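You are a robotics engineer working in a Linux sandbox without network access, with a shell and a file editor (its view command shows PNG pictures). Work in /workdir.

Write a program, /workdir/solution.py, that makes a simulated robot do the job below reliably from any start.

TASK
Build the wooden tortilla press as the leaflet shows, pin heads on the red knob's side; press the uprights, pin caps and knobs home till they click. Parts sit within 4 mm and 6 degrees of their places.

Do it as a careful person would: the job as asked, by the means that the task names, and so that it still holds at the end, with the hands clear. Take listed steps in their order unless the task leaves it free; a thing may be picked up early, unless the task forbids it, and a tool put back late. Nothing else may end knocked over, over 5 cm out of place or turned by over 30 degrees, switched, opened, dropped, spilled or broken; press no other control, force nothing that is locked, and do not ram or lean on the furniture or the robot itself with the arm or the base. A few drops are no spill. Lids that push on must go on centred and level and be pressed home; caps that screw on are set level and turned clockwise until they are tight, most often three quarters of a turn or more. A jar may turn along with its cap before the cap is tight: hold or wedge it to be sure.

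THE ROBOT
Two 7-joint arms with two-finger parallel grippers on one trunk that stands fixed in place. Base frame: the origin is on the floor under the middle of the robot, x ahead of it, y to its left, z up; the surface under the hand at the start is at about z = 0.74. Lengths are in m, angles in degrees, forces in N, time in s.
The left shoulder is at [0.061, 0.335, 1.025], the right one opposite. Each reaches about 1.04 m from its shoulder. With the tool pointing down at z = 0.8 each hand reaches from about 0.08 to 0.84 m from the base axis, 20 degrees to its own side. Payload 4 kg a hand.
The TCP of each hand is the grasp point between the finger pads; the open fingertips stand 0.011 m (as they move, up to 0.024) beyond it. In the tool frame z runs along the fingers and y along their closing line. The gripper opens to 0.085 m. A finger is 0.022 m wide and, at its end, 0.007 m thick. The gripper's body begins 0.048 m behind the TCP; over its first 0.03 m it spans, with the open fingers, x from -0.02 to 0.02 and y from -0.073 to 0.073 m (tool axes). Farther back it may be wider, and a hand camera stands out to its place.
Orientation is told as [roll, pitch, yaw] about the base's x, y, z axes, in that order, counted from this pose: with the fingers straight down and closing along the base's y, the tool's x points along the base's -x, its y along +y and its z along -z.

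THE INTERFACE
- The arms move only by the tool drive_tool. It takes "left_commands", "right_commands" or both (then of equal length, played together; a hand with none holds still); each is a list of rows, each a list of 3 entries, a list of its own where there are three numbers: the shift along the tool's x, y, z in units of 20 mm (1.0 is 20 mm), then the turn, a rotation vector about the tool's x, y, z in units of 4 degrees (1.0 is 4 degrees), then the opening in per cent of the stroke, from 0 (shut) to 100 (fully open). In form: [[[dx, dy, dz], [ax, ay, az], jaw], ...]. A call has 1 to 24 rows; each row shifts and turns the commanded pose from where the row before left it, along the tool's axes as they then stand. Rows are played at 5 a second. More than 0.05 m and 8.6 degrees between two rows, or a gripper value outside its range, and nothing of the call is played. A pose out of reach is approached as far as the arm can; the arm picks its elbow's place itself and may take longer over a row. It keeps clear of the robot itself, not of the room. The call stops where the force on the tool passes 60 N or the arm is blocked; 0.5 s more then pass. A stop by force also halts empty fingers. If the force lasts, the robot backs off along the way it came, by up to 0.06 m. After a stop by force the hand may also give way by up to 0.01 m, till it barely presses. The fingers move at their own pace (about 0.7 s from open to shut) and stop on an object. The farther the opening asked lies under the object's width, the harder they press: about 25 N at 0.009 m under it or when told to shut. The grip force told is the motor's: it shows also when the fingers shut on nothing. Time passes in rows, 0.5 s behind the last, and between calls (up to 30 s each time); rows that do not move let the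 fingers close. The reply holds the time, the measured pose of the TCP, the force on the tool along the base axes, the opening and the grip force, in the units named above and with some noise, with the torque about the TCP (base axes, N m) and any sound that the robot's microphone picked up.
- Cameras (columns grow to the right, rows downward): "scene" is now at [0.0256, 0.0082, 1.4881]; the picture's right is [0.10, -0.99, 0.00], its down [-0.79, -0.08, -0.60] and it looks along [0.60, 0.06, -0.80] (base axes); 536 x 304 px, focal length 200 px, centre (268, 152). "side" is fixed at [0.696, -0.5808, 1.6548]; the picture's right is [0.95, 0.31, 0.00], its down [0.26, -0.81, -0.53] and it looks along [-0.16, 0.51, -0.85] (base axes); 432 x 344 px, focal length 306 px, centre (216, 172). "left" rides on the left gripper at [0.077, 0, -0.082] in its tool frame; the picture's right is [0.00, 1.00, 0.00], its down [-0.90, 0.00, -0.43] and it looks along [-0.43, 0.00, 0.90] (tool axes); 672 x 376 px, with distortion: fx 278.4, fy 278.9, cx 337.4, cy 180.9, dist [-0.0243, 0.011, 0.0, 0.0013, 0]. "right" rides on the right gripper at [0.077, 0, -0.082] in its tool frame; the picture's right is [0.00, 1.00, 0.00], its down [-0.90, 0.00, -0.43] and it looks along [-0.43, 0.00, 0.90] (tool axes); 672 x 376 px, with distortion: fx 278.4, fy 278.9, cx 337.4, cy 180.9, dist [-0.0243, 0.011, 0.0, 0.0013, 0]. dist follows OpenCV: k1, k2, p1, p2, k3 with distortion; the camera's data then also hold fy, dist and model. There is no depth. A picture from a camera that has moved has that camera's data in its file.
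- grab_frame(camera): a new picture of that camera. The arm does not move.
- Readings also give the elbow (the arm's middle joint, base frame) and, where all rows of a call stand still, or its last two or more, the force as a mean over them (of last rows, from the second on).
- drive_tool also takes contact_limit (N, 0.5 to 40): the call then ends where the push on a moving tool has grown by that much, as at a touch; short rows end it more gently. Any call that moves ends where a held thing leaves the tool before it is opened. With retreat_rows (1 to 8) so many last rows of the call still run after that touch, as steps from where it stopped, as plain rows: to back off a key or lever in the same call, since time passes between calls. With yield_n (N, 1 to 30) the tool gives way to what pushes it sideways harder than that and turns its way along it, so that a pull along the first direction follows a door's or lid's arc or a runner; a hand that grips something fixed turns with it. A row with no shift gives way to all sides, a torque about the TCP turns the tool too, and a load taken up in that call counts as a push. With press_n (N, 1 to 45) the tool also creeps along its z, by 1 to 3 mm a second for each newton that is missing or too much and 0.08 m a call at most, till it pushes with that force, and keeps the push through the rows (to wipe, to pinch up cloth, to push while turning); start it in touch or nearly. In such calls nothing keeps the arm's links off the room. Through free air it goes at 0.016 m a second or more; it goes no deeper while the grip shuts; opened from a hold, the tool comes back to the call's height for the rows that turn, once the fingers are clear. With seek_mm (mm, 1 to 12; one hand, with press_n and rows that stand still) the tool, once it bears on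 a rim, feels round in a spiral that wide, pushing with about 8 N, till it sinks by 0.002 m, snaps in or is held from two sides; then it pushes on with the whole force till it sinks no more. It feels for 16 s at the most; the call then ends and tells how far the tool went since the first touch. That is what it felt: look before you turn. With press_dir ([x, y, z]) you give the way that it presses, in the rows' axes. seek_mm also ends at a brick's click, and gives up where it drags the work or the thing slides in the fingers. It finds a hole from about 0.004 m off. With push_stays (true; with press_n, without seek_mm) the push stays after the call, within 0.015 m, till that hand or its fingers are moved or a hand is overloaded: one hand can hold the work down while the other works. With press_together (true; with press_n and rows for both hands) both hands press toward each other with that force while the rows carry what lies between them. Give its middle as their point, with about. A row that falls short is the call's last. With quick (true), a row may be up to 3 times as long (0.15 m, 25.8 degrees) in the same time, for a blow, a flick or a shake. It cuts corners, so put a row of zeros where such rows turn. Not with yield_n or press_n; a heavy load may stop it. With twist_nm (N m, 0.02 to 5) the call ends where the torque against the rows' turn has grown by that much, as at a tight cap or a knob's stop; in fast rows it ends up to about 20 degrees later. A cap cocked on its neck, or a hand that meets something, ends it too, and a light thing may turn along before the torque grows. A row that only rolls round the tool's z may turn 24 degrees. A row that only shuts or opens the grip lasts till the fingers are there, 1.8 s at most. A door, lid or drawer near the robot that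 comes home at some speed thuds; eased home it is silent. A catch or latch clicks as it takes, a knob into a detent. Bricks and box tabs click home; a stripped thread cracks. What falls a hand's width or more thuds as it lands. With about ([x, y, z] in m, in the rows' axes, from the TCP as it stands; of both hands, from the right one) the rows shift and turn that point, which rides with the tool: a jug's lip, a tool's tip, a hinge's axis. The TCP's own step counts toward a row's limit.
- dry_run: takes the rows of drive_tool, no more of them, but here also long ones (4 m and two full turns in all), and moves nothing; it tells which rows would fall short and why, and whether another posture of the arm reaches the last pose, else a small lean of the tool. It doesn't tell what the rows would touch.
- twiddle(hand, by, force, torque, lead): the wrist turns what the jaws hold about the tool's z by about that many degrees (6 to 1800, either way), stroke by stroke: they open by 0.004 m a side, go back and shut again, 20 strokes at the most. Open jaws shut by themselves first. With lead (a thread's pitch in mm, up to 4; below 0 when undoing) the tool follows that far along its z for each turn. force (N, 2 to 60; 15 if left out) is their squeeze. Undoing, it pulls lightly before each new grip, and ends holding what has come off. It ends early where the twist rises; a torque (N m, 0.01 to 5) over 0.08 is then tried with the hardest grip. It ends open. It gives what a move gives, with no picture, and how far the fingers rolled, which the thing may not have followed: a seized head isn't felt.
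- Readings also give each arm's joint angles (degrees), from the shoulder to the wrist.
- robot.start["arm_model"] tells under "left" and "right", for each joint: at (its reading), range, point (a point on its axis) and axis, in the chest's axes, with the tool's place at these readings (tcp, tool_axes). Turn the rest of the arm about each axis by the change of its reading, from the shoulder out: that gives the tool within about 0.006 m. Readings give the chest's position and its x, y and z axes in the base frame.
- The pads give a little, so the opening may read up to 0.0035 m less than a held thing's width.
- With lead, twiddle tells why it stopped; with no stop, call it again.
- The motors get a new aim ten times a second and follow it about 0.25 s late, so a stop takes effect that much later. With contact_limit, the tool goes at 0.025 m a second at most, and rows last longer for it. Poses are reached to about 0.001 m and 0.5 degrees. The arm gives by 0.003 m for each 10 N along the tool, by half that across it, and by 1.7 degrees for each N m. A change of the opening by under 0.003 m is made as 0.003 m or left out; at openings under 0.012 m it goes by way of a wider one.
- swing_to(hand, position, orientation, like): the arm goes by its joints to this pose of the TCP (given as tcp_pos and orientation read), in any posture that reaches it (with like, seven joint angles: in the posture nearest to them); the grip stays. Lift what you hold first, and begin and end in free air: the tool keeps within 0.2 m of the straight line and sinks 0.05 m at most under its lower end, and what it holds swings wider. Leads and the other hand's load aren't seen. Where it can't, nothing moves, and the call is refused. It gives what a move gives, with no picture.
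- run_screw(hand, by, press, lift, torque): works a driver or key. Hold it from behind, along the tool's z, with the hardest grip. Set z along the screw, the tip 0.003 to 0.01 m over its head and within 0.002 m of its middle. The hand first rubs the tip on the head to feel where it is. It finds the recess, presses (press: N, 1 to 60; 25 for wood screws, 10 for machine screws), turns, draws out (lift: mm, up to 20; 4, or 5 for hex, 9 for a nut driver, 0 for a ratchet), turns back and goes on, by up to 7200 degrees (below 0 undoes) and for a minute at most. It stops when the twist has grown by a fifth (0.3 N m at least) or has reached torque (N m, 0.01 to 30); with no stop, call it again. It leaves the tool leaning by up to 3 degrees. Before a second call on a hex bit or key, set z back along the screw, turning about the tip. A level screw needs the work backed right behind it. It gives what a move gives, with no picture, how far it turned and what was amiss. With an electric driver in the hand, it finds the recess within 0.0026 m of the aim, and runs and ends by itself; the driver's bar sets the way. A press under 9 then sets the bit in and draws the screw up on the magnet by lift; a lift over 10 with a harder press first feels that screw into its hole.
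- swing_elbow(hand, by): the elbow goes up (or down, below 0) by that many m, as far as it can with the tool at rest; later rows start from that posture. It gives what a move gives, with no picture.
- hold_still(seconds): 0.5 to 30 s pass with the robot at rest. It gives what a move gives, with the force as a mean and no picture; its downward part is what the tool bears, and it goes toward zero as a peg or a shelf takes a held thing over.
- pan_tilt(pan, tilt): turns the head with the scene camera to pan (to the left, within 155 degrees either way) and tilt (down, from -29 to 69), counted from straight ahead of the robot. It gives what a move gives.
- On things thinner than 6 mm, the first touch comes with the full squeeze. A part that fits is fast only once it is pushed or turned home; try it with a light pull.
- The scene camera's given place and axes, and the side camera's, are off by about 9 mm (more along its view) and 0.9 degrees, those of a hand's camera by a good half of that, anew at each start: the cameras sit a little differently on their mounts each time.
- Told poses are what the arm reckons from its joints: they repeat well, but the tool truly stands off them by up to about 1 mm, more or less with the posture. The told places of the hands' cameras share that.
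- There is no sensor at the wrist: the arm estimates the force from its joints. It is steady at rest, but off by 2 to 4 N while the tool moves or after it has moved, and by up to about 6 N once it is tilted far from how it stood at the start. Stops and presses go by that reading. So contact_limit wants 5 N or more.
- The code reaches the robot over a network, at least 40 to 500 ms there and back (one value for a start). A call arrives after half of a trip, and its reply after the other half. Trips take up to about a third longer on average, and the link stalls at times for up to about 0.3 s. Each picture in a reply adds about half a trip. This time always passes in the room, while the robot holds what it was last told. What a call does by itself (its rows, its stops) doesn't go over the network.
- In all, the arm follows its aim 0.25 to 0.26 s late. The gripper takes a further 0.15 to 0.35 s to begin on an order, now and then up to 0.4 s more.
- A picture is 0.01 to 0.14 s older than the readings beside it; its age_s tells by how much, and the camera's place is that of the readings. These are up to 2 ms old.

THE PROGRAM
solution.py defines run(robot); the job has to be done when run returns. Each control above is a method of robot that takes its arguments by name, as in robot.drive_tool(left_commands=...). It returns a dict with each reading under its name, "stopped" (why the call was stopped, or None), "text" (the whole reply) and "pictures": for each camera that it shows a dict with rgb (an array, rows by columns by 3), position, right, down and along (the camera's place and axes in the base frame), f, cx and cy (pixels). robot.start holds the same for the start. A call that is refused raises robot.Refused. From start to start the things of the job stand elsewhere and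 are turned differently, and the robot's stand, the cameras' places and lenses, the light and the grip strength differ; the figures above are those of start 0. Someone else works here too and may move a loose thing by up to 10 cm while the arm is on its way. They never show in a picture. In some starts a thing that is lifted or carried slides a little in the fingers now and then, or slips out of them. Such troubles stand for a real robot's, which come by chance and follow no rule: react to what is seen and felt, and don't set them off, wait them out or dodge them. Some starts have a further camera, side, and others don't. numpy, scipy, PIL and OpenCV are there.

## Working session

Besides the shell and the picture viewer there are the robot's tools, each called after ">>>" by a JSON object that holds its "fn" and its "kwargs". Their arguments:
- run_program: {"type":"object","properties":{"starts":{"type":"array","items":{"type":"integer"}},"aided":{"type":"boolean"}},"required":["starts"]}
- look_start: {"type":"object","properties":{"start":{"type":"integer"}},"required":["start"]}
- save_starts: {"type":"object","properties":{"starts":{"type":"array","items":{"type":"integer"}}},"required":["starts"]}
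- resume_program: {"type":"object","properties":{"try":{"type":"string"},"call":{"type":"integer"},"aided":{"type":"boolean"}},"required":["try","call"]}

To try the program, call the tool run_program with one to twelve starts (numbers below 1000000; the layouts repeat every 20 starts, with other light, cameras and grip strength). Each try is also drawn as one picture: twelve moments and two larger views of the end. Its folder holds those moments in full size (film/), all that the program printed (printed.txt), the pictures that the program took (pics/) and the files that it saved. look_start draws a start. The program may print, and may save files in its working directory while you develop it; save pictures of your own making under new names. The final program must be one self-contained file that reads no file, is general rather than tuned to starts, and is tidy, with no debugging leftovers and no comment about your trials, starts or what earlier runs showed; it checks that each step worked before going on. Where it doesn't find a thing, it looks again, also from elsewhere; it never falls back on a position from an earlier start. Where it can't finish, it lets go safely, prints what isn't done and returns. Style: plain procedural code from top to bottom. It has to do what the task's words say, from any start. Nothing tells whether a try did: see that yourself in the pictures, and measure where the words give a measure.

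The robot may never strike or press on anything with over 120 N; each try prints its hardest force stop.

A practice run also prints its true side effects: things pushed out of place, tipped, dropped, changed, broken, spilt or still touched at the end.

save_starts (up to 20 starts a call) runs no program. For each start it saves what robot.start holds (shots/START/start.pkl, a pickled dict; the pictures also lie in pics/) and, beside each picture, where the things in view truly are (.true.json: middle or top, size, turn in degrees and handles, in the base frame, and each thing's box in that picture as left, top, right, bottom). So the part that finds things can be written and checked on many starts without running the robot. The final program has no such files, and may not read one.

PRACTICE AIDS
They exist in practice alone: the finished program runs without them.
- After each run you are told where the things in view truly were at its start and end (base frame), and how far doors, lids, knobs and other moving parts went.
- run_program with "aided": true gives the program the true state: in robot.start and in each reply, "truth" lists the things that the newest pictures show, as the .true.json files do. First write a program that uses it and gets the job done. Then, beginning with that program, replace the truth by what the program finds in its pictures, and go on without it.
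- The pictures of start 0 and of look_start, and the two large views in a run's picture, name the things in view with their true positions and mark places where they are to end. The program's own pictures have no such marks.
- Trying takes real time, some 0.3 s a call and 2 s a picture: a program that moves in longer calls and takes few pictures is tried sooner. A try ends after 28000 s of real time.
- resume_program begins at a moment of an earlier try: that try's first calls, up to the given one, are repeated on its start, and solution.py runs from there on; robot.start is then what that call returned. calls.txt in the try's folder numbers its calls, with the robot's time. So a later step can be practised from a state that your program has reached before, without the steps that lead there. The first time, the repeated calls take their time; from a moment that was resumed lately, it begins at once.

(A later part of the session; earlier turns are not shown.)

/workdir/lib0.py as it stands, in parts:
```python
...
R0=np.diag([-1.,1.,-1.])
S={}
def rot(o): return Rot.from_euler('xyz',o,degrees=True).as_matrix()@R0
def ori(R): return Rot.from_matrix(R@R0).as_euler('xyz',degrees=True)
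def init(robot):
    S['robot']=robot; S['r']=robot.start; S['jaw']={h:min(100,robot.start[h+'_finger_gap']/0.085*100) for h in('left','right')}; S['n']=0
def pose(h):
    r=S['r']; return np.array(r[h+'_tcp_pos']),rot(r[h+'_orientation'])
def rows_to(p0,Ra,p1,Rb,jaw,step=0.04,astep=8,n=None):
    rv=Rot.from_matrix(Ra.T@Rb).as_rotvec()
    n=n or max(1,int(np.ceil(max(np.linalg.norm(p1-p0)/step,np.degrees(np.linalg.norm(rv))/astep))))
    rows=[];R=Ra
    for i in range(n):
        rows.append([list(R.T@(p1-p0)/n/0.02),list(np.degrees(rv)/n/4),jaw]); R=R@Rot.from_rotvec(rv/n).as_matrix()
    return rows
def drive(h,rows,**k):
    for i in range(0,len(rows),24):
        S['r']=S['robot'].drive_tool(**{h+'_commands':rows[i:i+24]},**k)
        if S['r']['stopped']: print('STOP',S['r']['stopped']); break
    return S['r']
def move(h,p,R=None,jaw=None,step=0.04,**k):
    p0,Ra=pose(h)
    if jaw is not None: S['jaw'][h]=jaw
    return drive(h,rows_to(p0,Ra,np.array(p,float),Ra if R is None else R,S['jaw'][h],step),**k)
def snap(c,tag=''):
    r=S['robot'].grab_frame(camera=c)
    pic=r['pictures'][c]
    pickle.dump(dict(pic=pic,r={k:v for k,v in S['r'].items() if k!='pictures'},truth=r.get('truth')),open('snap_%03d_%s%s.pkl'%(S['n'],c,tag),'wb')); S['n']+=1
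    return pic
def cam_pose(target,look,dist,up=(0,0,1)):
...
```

>>> {"fn": "run_program", "kwargs": {"starts": [4], "aided": true}}

```text
start 4: the program ran to its end; ended at 87 s after 75 calls; force stops 0; side effects: none; picture: runs/004_start4/film.png
truly, at the start (base frame, m): tortilla press base middle [0.603, 0.024, 0.756], turned -113.0 degrees; long pin middle [0.57, -0.288, 0.802], turned -90.0 degrees; short pin middle [0.57, -0.345, 0.79], turned -90.0 degrees; press plate middle [0.589, 0.361, 0.769], turned -82.0 degrees; press lever middle [0.575, 0.221, 0.765], turned -89.0 degrees; hinge cheek middle [0.73, -0.145, 0.749], turned 113.0 degrees; hinge cheek middle [0.645, -0.232, 0.778], turned -90.0 degrees; lever post middle [0.706, -0.289, 0.788], turned -36.0 degrees; lever post middle [0.723, -0.361, 0.749], turned -74.0 degrees; pin cap middle [0.57, -0.232, 0.776], turned -90.0 degrees; pin cap middle [0.57, -0.175, 0.776], turned -90.0 degrees; small red knob middle [0.505, -0.205, 0.782], turned -90.0 degrees; large green knob middle [0.505, -0.31, 0.786], turned -90.0 degrees; socket block middle [0.575, -0.26, 0.754], turned -90.0 degrees; parts board middle [0.574, 0.326, 0.743], turned -89.0 degrees; leaflet middle [0.916, 0.031, 0.873], turned -87.0 degrees
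truly, at the end (base frame, m): tortilla press base middle [0.603, 0.024, 0.756], turned -113.0 degrees; long pin middle [0.57, -0.288, 0.802], turned -90.0 degrees; short pin middle [0.57, -0.345, 0.79], turned -90.0 degrees; press plate middle [0.589, 0.361, 0.769], turned -82.0 degrees; press lever middle [0.575, 0.221, 0.765], turned -89.0 degrees; hinge cheek middle [0.73, -0.145, 0.749], turned 113.0 degrees; hinge cheek middle [0.645, -0.232, 0.778], turned -90.0 degrees; lever post middle [0.706, -0.289, 0.788], turned -36.0 degrees; lever post middle [0.723, -0.361, 0.749], turned -74.0 degrees; pin cap middle [0.57, -0.232, 0.776], turned -90.0 degrees; pin cap middle [0.57, -0.175, 0.776], turned -90.0 degrees; small red knob middle [0.505, -0.205, 0.782], turned -90.0 degrees; large green knob middle [0.505, -0.31, 0.786], turned -90.0 degrees; parts board middle [0.574, 0.326, 0.743], turned -89.0 degrees; mill spindle middle [0.695, 0.598, 0.838], turned -90.0 degrees; spindle block middle [0.695, 0.62, 0.758], turned -90.0 degrees
0, 'foot_top_z': [0.768, 0.784]}, {'name': 'pin cap', 'centre': [0.57, -0.175, 0.776], 'size': [0.022, 0.022, 0.016], 'yaw': -90.0, 'tilt': 0, 'foot_top_z': [0.768, 0.784]}], 'small red knob': [{'name': 'small red knob', 'centre': [0.505, -0.205, 0.782], 'size': [0.028, 0.028, 0.028], 'yaw': -90.0, 'tilt': 0, 'foot_top_z': [0.768, 0.795]}], 'large green knob': [{'name': 'large green knob', 'centre': [0.505, -0.31, 0.786], 'size': [0.042, 0.042, 0.036], 'yaw': -90.0, 'tilt': 0, 'foot_top_z': [0.768, 0.803]}], 'socket block': [{'name': 'socket block', 'centre': [0.575, -0.26, 0.754], 'size': [0.23, 0.21, 0.028], 'yaw': -90.0, 'tilt': 0, 'foot_top_z': [0.74, 0.768]}], 'parts board': [{'name': 'parts board', 'centre': [0.574, 0.326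, 0.743], 'size': [0.27, 0.3, 0.006], 'yaw': -89.0, 'tilt': 0, 'foot_top_z': [0.74, 0.746]}], 'leaflet': [{'name': 'leaflet', 'centre': [0.916, 0.031, 0.873], 'size': [0.42, 0.193, 0.265], 'yaw': -87.0, 'tilt': 0, 'foot_top_z': [0.74, 1.005]}]}
base [0.6371751 0.024     0.9488311] [0.5922, -0.0562, 0.9743] [0.3, 18.5, -0.1] 6.9
baseA [ 0.74303316 -0.02093408  0.8048311 ] [0.5982, -0.0552, 0.9644] [0.3, 18.5, -0.1] 10.4
baseB [0.53131704 0.06893408 0.8048311 ] [0.5316, 0.0685, 0.8053] [0.0, 25.3, 0.1] 14.8
up0 [ 0.7641751 -0.145      0.8018311] [0.535, 0.0641, 0.8699] [0.1, 25.3, 0.0] 19.4
up1 [ 0.6791751 -0.232      0.8308311] [0.6241, -0.1285, 0.8674] [0.4, 24.7, 0.1] 24.7
up2 [ 0.7401751 -0.289      0.8408311] [0.631, -0.1454, 0.8764] [0.5, 23.8, -0.3] 29.1
up3 [ 0.7571751 -0.361      0.8018311] [0.6376, -0.1617, 0.8829] [0.6, 23.2, -0.2] 33.9
block [ 0.6091751 -0.26       0.9468311] [0.6094, -0.26, 0.9473] [0.0, 25.4, 0.0] 40.2
block [ 0.49816861 -0.26        0.90916228] [0.498, -0.2596, 0.909] [-0.3, -19.2, -0.1] 45.1
block [ 0.54872212 -0.33219789  0.90916228] [0.5392, -0.318, 0.9092] [-0.3, -19.6, 56.3] 50.6
block [ 0.6471909  -0.21183323  0.88794908] [0.6467, -0.2126, 0.8882] [0.0, -19.4, -59.8] 56.8
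plate [0.6161751 0.291     0.9598311] [0.612, 0.2925, 0.9613] [0.2, 24.8, 0.1] 64.4
plate [0.51216861 0.361      0.89416228] [0.5117, 0.3608, 0.8942] [-0.1, -19.8, 0.0] 70.0
plate [0.57565837 0.43666415 0.89416228] [0.5481, 0.4032, 0.894] [0.3, -19.3, -44.6] 75.4
plate [0.66919917 0.41658329 0.85024033] [0.5481, 0.4032, 0.894] [0.3, -19.3, -44.6] 78.7
lever [0.67804405 0.26044915 0.83476881] [0.5479, 0.402, 0.8917] [-0.2, -19.3, -44.1] 82.0
lever [0.45804405 0.26044915 0.83476881] [0.538, 0.3885, 0.8875] [-0.3, -20.4, -46.8] 85.3
```

```bash
cd /workdir; grep -a STOP runs/004_start4/printed.txt | cut -c1-400; ls runs/004_start4/*.pkl; cat > show.py <<'E'
import sys,pickle,cv2,numpy as np,glob
def load(f): return pickle.load(open(f,'rb'))
def sheet(fs,out,cols=2,sc=1.4,crop=None,flip=True,gamma=0.8):
    ims=[]
    for f in fs:
        im=load(f)['pic']['rgb'][:,:,::-1] if f.endswith('pkl') else cv2.imread(f)
        if flip: im=im[::-1,::-1]
        if crop: im=im[crop[1]:crop[3],crop[0]:crop[2]]
        im=(255*(im/255.)**gamma).astype(np.uint8)
        im=cv2.resize(im,None,fx=sc,fy=sc,interpolation=cv2.INTER_CUBIC)
        cv2.putText(im,f.split('/')[-1],(5,15),0,0.5,(0,255,255),1); ims.append(im)
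    while len(ims)%cols: ims.append(ims[0]*0)
    cv2.imwrite(out,np.vstack([np.hstack(ims[i:i+cols]) for i in range(0,len(ims),cols)]))
E
python3 -c "
from show import *
fs=sorted(glob.glob('runs/004_start4/*.pkl'))
sheet([fs[i] for i in (0,2,7,8,9,10)],'pics/a.png')
sheet([fs[i] for i in (11,12,13,4)],'pics/b.png')
"
```

```text
runs/004_start4/snap_000_right_base.pkl
runs/004_start4/snap_001_right_baseA.pkl
runs/004_start4/snap_002_right_baseB.pkl
runs/004_start4/snap_003_right_up0.pkl
runs/004_start4/snap_004_right_up1.pkl
runs/004_start4/snap_005_right_up2.pkl
runs/004_start4/snap_006_right_up3.pkl
runs/004_start4/snap_007_right_block.pkl
runs/004_start4/snap_008_right_block.pkl
runs/004_start4/snap_009_right_block.pkl
runs/004_start4/snap_010_right_block.pkl
runs/004_start4/snap_011_left_plate.pkl
runs/004_start4/snap_012_left_plate.pkl
runs/004_start4/snap_013_left_plate.pkl
runs/004_start4/snap_014_left_plate.pkl
runs/004_start4/snap_015_left_lever.pkl
runs/004_start4/snap_016_left_lever.pkl
```

View /workdir/pics/a.png

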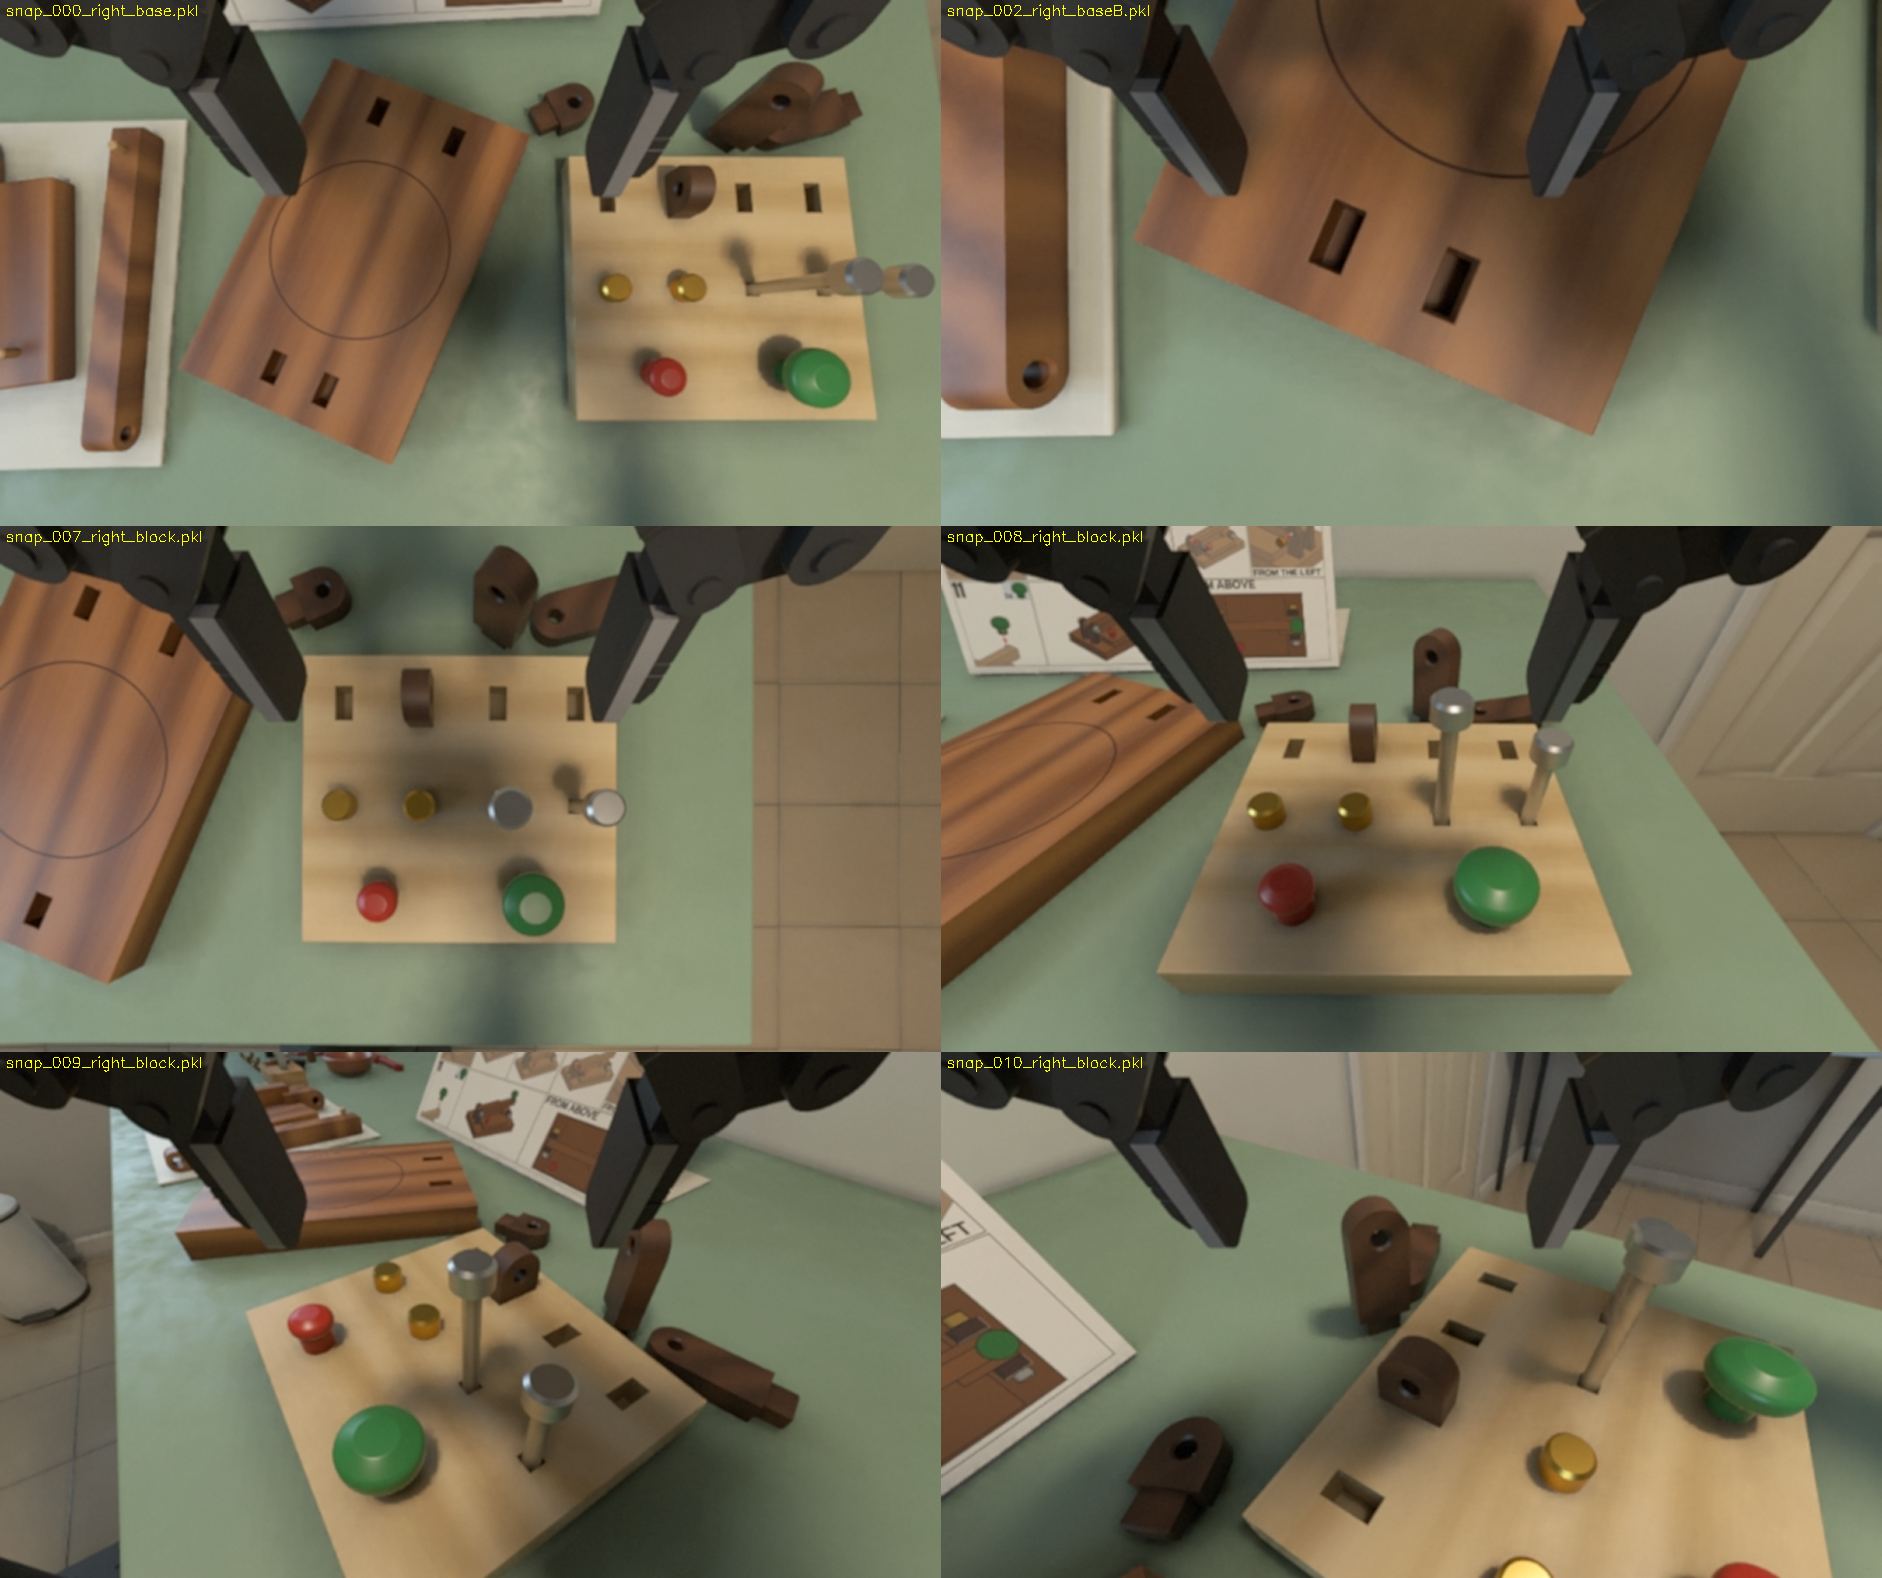

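View /workdir/pics/b.png

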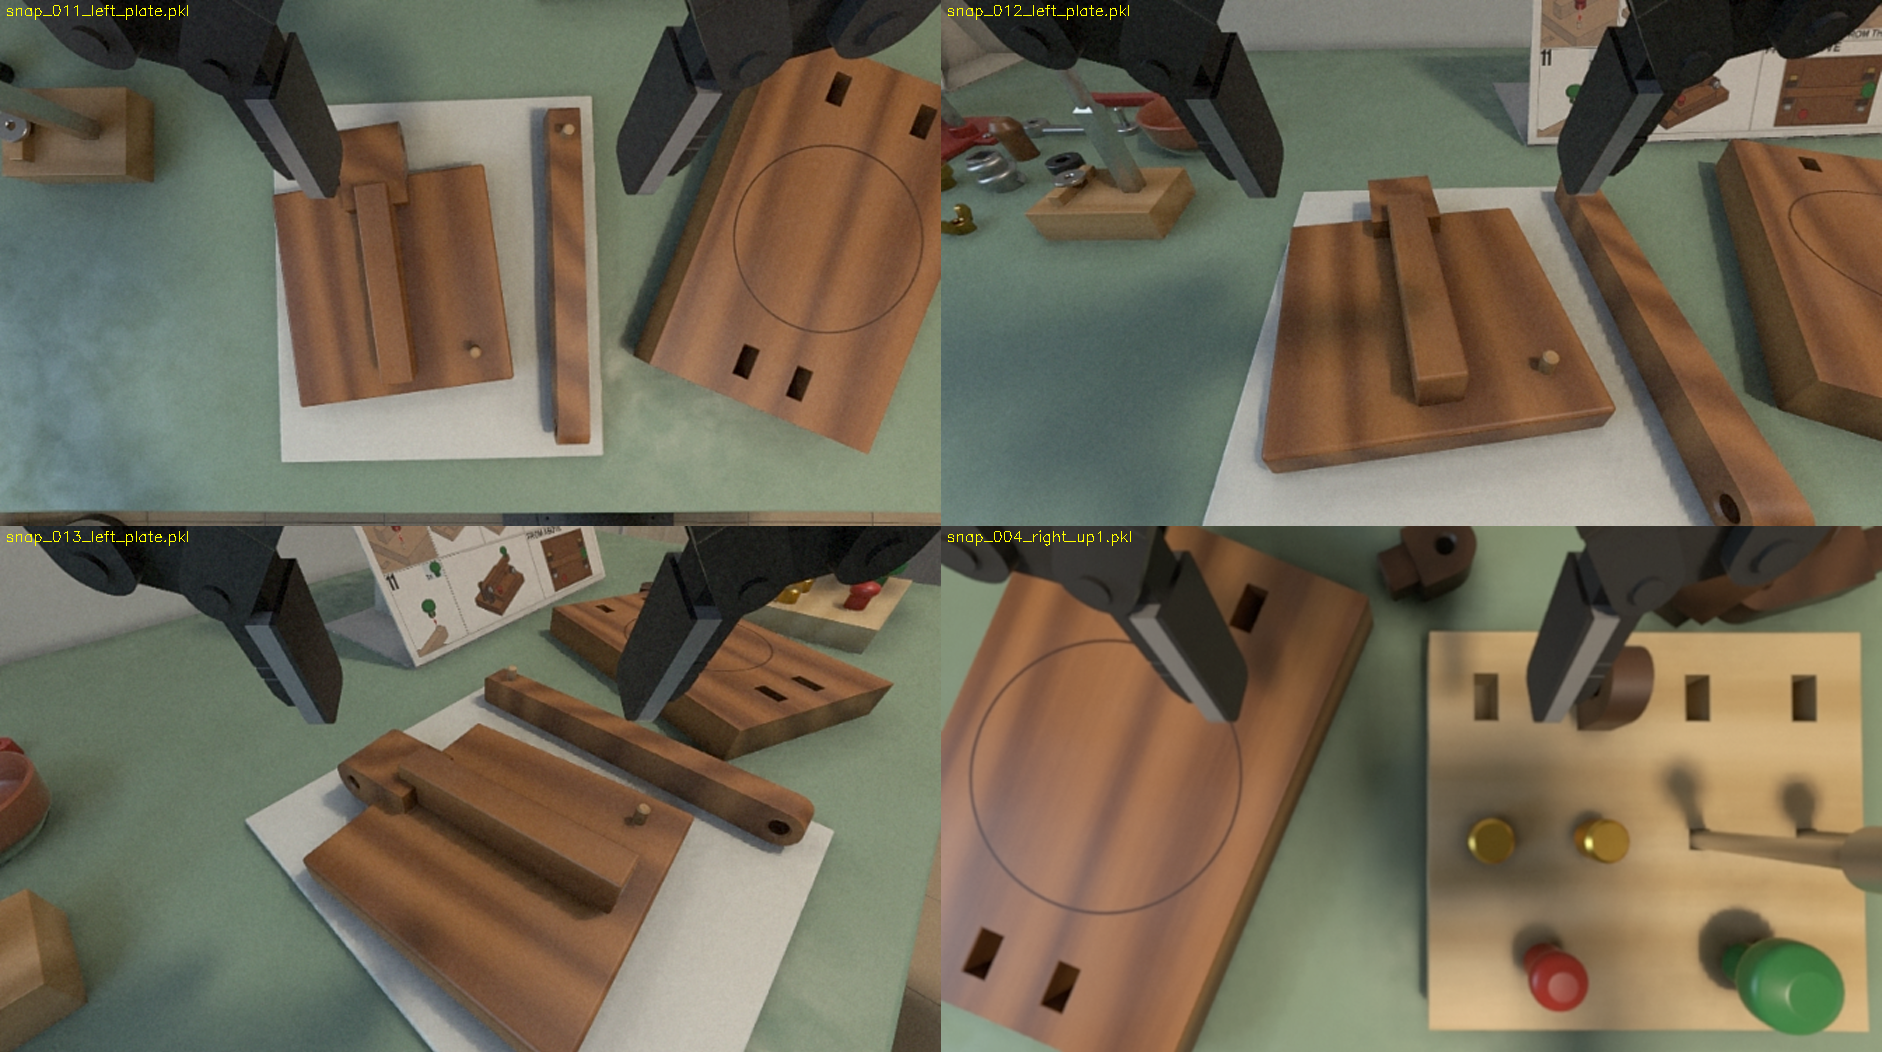

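```bash
cd /workdir; cat > main.py <<'E'
def run(robot):
    init(robot)
    def show(r): print('>>',{k:v for k,v in r.items() if k not in('pictures','truth','text')},'\n',r['text'][:600])
    p0,Ra=pose('left')
    show(robot.dry_run(left_commands=rows_to(p0,Ra,np.array([0.5,0.2,0.95]),rot([0,0,-80]),100,n=1)))
    show(robot.dry_run(left_commands=rows_to(p0,Ra,np.array([0.9,0.0,0.8]),R0,100,n=3)))
    show(robot.dry_run(left_commands=rows_to(p0,Ra,np.array([0.5,0.2,0.95]),rot([0,0,80]),100,n=1)))
    move('right',[0.42,-0.35,1.05])
    r=robot.swing_to(hand='left',position=[0.45,0.15,1.0],orientation=[0,0,-90]); show(r); S['r']=r
    def view(h,c,el,az,d,tag):
        e=np.radians(el);a=np.radians(az)
        look=np.array([np.cos(e)*np.cos(a),np.cos(e)*np.sin(a),-np.sin(e)])
        up=np.array([np.sin(e)*np.cos(a),np.sin(e)*np.sin(a),np.cos(e)])
        p,R=cam_pose(c,look,d,up)
        try: S['r']=robot.swing_to(hand=h,position=list(p),orientation=list(ori(R)))
        except robot.Refused as e: print('REF',e)
        r=S['r']=robot.hold_still(seconds=0.5); print(tag,p,r[h+'_tcp_pos'],r[h+'_orientation'],r[h+'_joint angles'],r['clock']); snap(h,'_'+tag)
    view('right',[0.45,0.15,1.07],10,90,0.32,'front')
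    for g in (60,42,26,10,0):
        S['jaw']['left']=g; r=drive('left',[[[0,0,0],[0,0,0],g]]*3); print(g,r['left_finger_gap'],r['left_gripper_force'],r['clock']); snap('right','_g%d'%g); snap('left','_g%d'%g)
    S['jaw']['left']=100; move('left',[0.45,0.15,1.0],rot([0,0,-180])); snap('right','_side'); print(S['r']['text']);snap('left','_g100')
    S['jaw']['left']=0; move('left',[0.45,0.15,1.0],rot([0,0,-180]));S['r']=robot.hold_still(seconds=1); snap('right','_side0')
    S['jaw']['left']=100;move('left',[0.45,0.15,1.0],rot([0,0,90])); snap('right','_back')
    # is a row relative to the command or the reading?
    for i in range(6):
        r=drive('left',[[[0,0,0],[0,0,0],100]]); print(r['left_tcp_pos'],r['left_orientation'],r['clock'])
    for i in range(4):
        r=drive('left',[[[0,2,0],[0,0,0],100]]*2); print(r['left_tcp_pos'],r['left_orientation'],r['clock'])
        r=drive('left',[[[0,-2,0],[0,0,0],100]]*2); print(r['left_tcp_pos'],r['left_orientation'],r['clock'])
    r=drive('left',[[[0,0,0],[0,0,0],100]]); print(r['left_tcp_pos'],r['left_orientation'],r['clock'])
E
cat lib0.py main.py > solution.py
```

```text
(no output)
```

>>> {"fn": "run_program", "kwargs": {"starts": [4]}}

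```text
start 4: the program ran to its end; ended at 66 s after 46 calls; force stops 0; side effects: none; picture: runs/005_start4/film.png
truly, at the start (base frame, m): tortilla press base middle [0.603, 0.024, 0.756], turned -113.0 degrees; long pin middle [0.57, -0.288, 0.802], turned -90.0 degrees; short pin middle [0.57, -0.345, 0.79], turned -90.0 degrees; press plate middle [0.589, 0.361, 0.769], turned -82.0 degrees; press lever middle [0.575, 0.221, 0.765], turned -89.0 degrees; hinge cheek middle [0.73, -0.145, 0.749], turned 113.0 degrees; hinge cheek middle [0.645, -0.232, 0.778], turned -90.0 degrees; lever post middle [0.706, -0.289, 0.788], turned -36.0 degrees; lever post middle [0.723, -0.361, 0.749], turned -74.0 degrees; pin cap middle [0.57, -0.232, 0.776], turned -90.0 degrees; pin cap middle [0.57, -0.175, 0.776], turned -90.0 degrees; small red knob middle [0.505, -0.205, 0.782], turned -90.0 degrees; large green knob middle [0.505, -0.31, 0.786], turned -90.0 degrees; socket block middle [0.575, -0.26, 0.754], turned -90.0 degrees; parts board middle [0.574, 0.326, 0.743], turned -89.0 degrees; leaflet middle [0.916, 0.031, 0.873], turned -87.0 degrees
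truly, at the end (base frame, m): tortilla press base middle [0.603, 0.024, 0.756], turned -113.0 degrees; long pin middle [0.57, -0.288, 0.802], turned -90.0 degrees; short pin middle [0.57, -0.345, 0.79], turned -90.0 degrees; press plate middle [0.589, 0.361, 0.769], turned -82.0 degrees; press lever middle [0.575, 0.221, 0.765], turned -89.0 degrees; hinge cheek middle [0.73, -0.145, 0.749], turned 113.0 degrees; hinge cheek middle [0.645, -0.232, 0.778], turned -90.0 degrees; lever post middle [0.706, -0.289, 0.788], turned -36.0 degrees; lever post middle [0.723, -0.361, 0.749], turned -74.0 degrees; pin cap middle [0.57, -0.232, 0.776], turned -90.0 degrees; pin cap middle [0.57, -0.175, 0.776], turned -90.0 degrees; small red knob middle [0.505, -0.205, 0.782], turned -90.0 degrees; large green knob middle [0.505, -0.31, 0.786], turned -90.0 degrees; parts board middle [0.574, 0.326, 0.743], turned -89.0 degrees
3991], 'chest position': [0.0001, -0.0001, 1.0249], 'chest axes': [[1.0, 0.0, 0.0], [0.0, 1.0, 0.0], [0.0, 0.0, 1.0]], 'head pan, tilt': [0.8, 52.5]} 
 clock: 14.5
left_tcp_pos: [0.4502, 0.1496, 0.9998]
left_orientation: [0.0, -0.1, -90.0]
left_force: [-0.2, -0.1, -0.7]
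left_ft_torque: [0.0, -0.1, 0.03]
left_finger_gap: 0.0851
left_gripper_force: 0.2
left_joint angles: [59.5, 23.5, 50.4, 93.5, -18.9, 71.9, -95.5]
left_elbow: [0.1541, 0.1849, 1.4091]
right_tcp_pos: [0.42, -0.3498, 1.0497]
right_orientation: [0.0, -0.1, 0.0]
right_force: [-0.5, 1.1, -0.9]
right_ft_torque: [-0.1, -0.07, -0.18]
right_finger_gap: 0.0851
right_gripper_force: 0.0
right_joint angles: [-59.8, 28.2, -84.6, 95.9, 28.4, 82.2, 151.8]
right_elbow: [0.1481, -0.5031, 1.3991]
front [ 0.45       -0.05366327  1.14061364] [0.4497, -0.0536, 1.141] [-0.1, -54.5, 90.0] [3.8, 13.3, 0.5, 98.0, -57.3, 75.1, -74.2] 27.9
60 0.0513 0.1 30.3
42 0.0352 0.0 32.7
26 0.0224 0.2 35.0
10 0.0088 0.0 37.3
0 0.0 35.5 39.6
clock: 43.2
left_tcp_pos: [0.45, 0.1497, 0.9998]
left_orientation: [-0.3, -0.2, -179.9]
left_force: [-1.4, 0.1, -0.2]
left_ft_torque: [-0.16, -0.31, -0.07]
left_finger_gap: 0.0851
left_gripper_force: 0.1
left_joint angles: [46.3, 20.2, 29.8, 92.8, -10.2, 70.1, -14.5]
left_elbow: [0.1669, 0.2271, 1.4191]
right_tcp_pos: [0.4497, -0.0536, 1.141]
right_orientation: [-0.1, -54.5, 90.0]
right_force: [0.0, 2.8, -0.6]
right_ft_torque: [-0.29, -0.08, -0.21]
right_finger_gap: 0.0851
right_gripper_force: 0.0
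right_joint angles: [3.8, 13.2, 0.5, 98.0, -57.3, 75.1, -74.2]
right_elbow: [0.157, -0.3292, 1.4339]
left joints allow a turn about the tool's z of: [210.0, -210.0]
chest position: [0.0001, -0.0001, 1.0249]
chest axes: [[1.0, 0.0, 0.0], [0.0, 1.0, 0.0], [0.0, 0.0, 1.0]]
head pan, tilt: [0.8, 52.5]
[0.4504, 0.1498, 1.0003] [-0.1, -0.2, 90.0] 51.3
[0.4504, 0.1497, 1.0003] [-0.1, -0.2, 90.0] 52.2
[0.4504, 0.1497, 1.0003] [-0.1, -0.2, 90.0] 53.1
[0.4504, 0.1497, 1.0003] [-0.1, -0.2, 90.0] 54.0
[0.4504, 0.1497, 1.0003] [-0.1, -0.2, 90.0] 54.9
[0.4504, 0.1497, 1.0003] [-0.1, -0.2, 90.0] 55.8
[0.3703, 0.1495, 1.0002] [-0.2, -0.2, 90.0] 56.8
[0.4511, 0.1492, 1.0004] [0.3, -0.2, 90.0] 57.9
[0.37, 0.15, 1.0] [-0.1, -0.1, 90.0] 59.0
[0.4507, 0.1492, 1.0004] [0.3, -0.2, 90.0] 60.1
[0.3705, 0.1498, 0.9999] [-0.1, -0.1, 89.9] 61.2
[0.451, 0.1494, 0.9998] [0.3, -0.2, 90.0] 62.2
[0.3698, 0.1501, 1.0] [-0.1, -0.1, 89.9] 63.3
[0.4505, 0.1496, 0.9999] [0.2, -0.2, 90.0] 64.6
[0.4504, 0.1496, 1.0] [0.1, -0.1, 90.0] 65.5
```

```bash
cd /workdir; ls -d runs/*; head -c 5000 runs/005*/printed.txt
```

```text
runs/002_start1
runs/003_start3
runs/004_start4
runs/005_start4
>> {'stopped': None, 'left hand would fall short': 'row 1 (row 1: joint 6, 7 at its end (1 is at the shoulder); short by 0.007 m and 6.0 degrees; another posture of the arm reaches the last pose)'} 
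 left hand would fall short: row 1 (row 1: joint 6, 7 at its end (1 is at the shoulder); short by 0.007 m and 6.0 degrees; another posture of the arm reaches the last pose)
>> {'stopped': None, 'left hand would fall short': 'row 2, 3 (row 2: joint 4 at its end (1 is at the shoulder); short by 0.062 m and 0.0 degrees; no clear posture reaches the last pose from here)'} 
 left hand would fall short: row 2, 3 (row 2: joint 4 at its end (1 is at the shoulder); short by 0.062 m and 0.0 degrees; no clear posture reaches the last pose from here)
>> {'stopped': None, 'every row is in reach': ''} 
 every row is in reach
>> {'stopped': None, 'clock': 14.5, 'left_tcp_pos': [0.4502, 0.1496, 0.9998], 'left_orientation': [0.0, -0.1, -90.0], 'left_force': [-0.2, -0.1, -0.7], 'left_ft_torque': [0.0, -0.1, 0.03], 'left_finger_gap': 0.0851, 'left_gripper_force': 0.2, 'left_joint angles': [59.5, 23.5, 50.4, 93.5, -18.9, 71.9, -95.5], 'left_elbow': [0.1541, 0.1849, 1.4091], 'right_tcp_pos': [0.42, -0.3498, 1.0497], 'right_orientation': [0.0, -0.1, 0.0], 'right_force': [-0.5, 1.1, -0.9], 'right_ft_torque': [-0.1, -0.07, -0.18], 'right_finger_gap': 0.0851, 'right_gripper_force': 0.0, 'right_joint angles': [-59.8, 28.2, -84.6, 95.9, 28.4, 82.2, 151.8], 'right_elbow': [0.1481, -0.5031, 1.3991], 'chest position': [0.0001, -0.0001, 1.0249], 'chest axes': [[1.0, 0.0, 0.0], [0.0, 1.0, 0.0], [0.0, 0.0, 1.0]], 'head pan, tilt': [0.8, 52.5]} 
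 clock: 14.5
left_tcp_pos: [0.4502, 0.1496, 0.9998]
left_orientation: [0.0, -0.1, -90.0]
left_force: [-0.2, -0.1, -0.7]
left_ft_torque: [0.0, -0.1, 0.03]
left_finger_gap: 0.0851
left_gripper_force: 0.2
left_joint angles: [59.5, 23.5, 50.4, 93.5, -18.9, 71.9, -95.5]
left_elbow: [0.1541, 0.1849, 1.4091]
right_tcp_pos: [0.42, -0.3498, 1.0497]
right_orientation: [0.0, -0.1, 0.0]
right_force: [-0.5, 1.1, -0.9]
right_ft_torque: [-0.1, -0.07, -0.18]
right_finger_gap: 0.0851
right_gripper_force: 0.0
right_joint angles: [-59.8, 28.2, -84.6, 95.9, 28.4, 82.2, 151.8]
right_elbow: [0.1481, -0.5031, 1.3991]
front [ 0.45       -0.05366327  1.14061364] [0.4497, -0.0536, 1.141] [-0.1, -54.5, 90.0] [3.8, 13.3, 0.5, 98.0, -57.3, 75.1, -74.2] 27.9
60 0.0513 0.1 30.3
42 0.0352 0.0 32.7
26 0.0224 0.2 35.0
10 0.0088 0.0 37.3
0 0.0 35.5 39.6
clock: 43.2
left_tcp_pos: [0.45, 0.1497, 0.9998]
left_orientation: [-0.3, -0.2, -179.9]
left_force: [-1.4, 0.1, -0.2]
left_ft_torque: [-0.16, -0.31, -0.07]
left_finger_gap: 0.0851
left_gripper_force: 0.1
left_joint angles: [46.3, 20.2, 29.8, 92.8, -10.2, 70.1, -14.5]
left_elbow: [0.1669, 0.2271, 1.4191]
right_tcp_pos: [0.4497, -0.0536, 1.141]
right_orientation: [-0.1, -54.5, 90.0]
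right_force: [0.0, 2.8, -0.6]
right_ft_torque: [-0.29, -0.08, -0.21]
right_finger_gap: 0.0851
right_gripper_force: 0.0
right_joint angles: [3.8, 13.2, 0.5, 98.0, -57.3, 75.1, -74.2]
right_elbow: [0.157, -0.3292, 1.4339]
left joints allow a turn about the tool's z of: [210.0, -210.0]
chest position: [0.0001, -0.0001, 1.0249]
chest axes: [[1.0, 0.0, 0.0], [0.0, 1.0, 0.0], [0.0, 0.0, 1.0]]
head pan, tilt: [0.8, 52.5]
[0.4504, 0.1498, 1.0003] [-0.1, -0.2, 90.0] 51.3
[0.4504, 0.1497, 1.0003] [-0.1, -0.2, 90.0] 52.2
[0.4504, 0.1497, 1.0003] [-0.1, -0.2, 90.0] 53.1
[0.4504, 0.1497, 1.0003] [-0.1, -0.2, 90.0] 54.0
[0.4504, 0.1497, 1.0003] [-0.1, -0.2, 90.0] 54.9
[0.4504, 0.1497, 1.0003] [-0.1, -0.2, 90.0] 55.8
[0.3703, 0.1495, 1.0002] [-0.2, -0.2, 90.0] 56.8
[0.4511, 0.1492, 1.0004] [0.3, -0.2, 90.0] 57.9
[0.37, 0.15, 1.0] [-0.1, -0.1, 90.0] 59.0
[0.4507, 0.1492, 1.0004] [0.3, -0.2, 90.0] 60.1
[0.3705, 0.1498, 0.9999] [-0.1, -0.1, 89.9] 61.2
[0.451, 0.1494, 0.9998] [0.3, -0.2, 90.0] 62.2
[0.3698, 0.1501, 1.0] [-0.1, -0.1, 89.9] 63.3
[0.4505, 0.1496, 0.9999] [0.2, -0.2, 90.0] 64.6
[0.4504, 0.1496, 1.0] [0.1, -0.1, 90.0] 65.5
```

```bash
cd /workdir; python3 -c "
from show import *
fs=sorted(glob.glob('runs/005_start4/*right*.pkl'))
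print(fs)
sheet([fs[i] for i in (0,2,5,6,7,8)],'pics/a.png',sc=2,crop=(180,20,490,376),cols=3,gamma=0.55)
fs=sorted(glob.glob('runs/005_start4/*left*.pkl'))
sheet(fs,'pics/b.png',sc=0.9,cols=3,flip=False,gamma=0.55)
"
```

```text
['runs/005_start4/snap_000_right_front.pkl', 'runs/005_start4/snap_001_right_g60.pkl', 'runs/005_start4/snap_003_right_g42.pkl', 'runs/005_start4/snap_005_right_g26.pkl', 'runs/005_start4/snap_007_right_g10.pkl', 'runs/005_start4/snap_009_right_g0.pkl', 'runs/005_start4/snap_011_right_side.pkl', 'runs/005_start4/snap_013_right_side0.pkl', 'runs/005_start4/snap_014_right_back.pkl']
```

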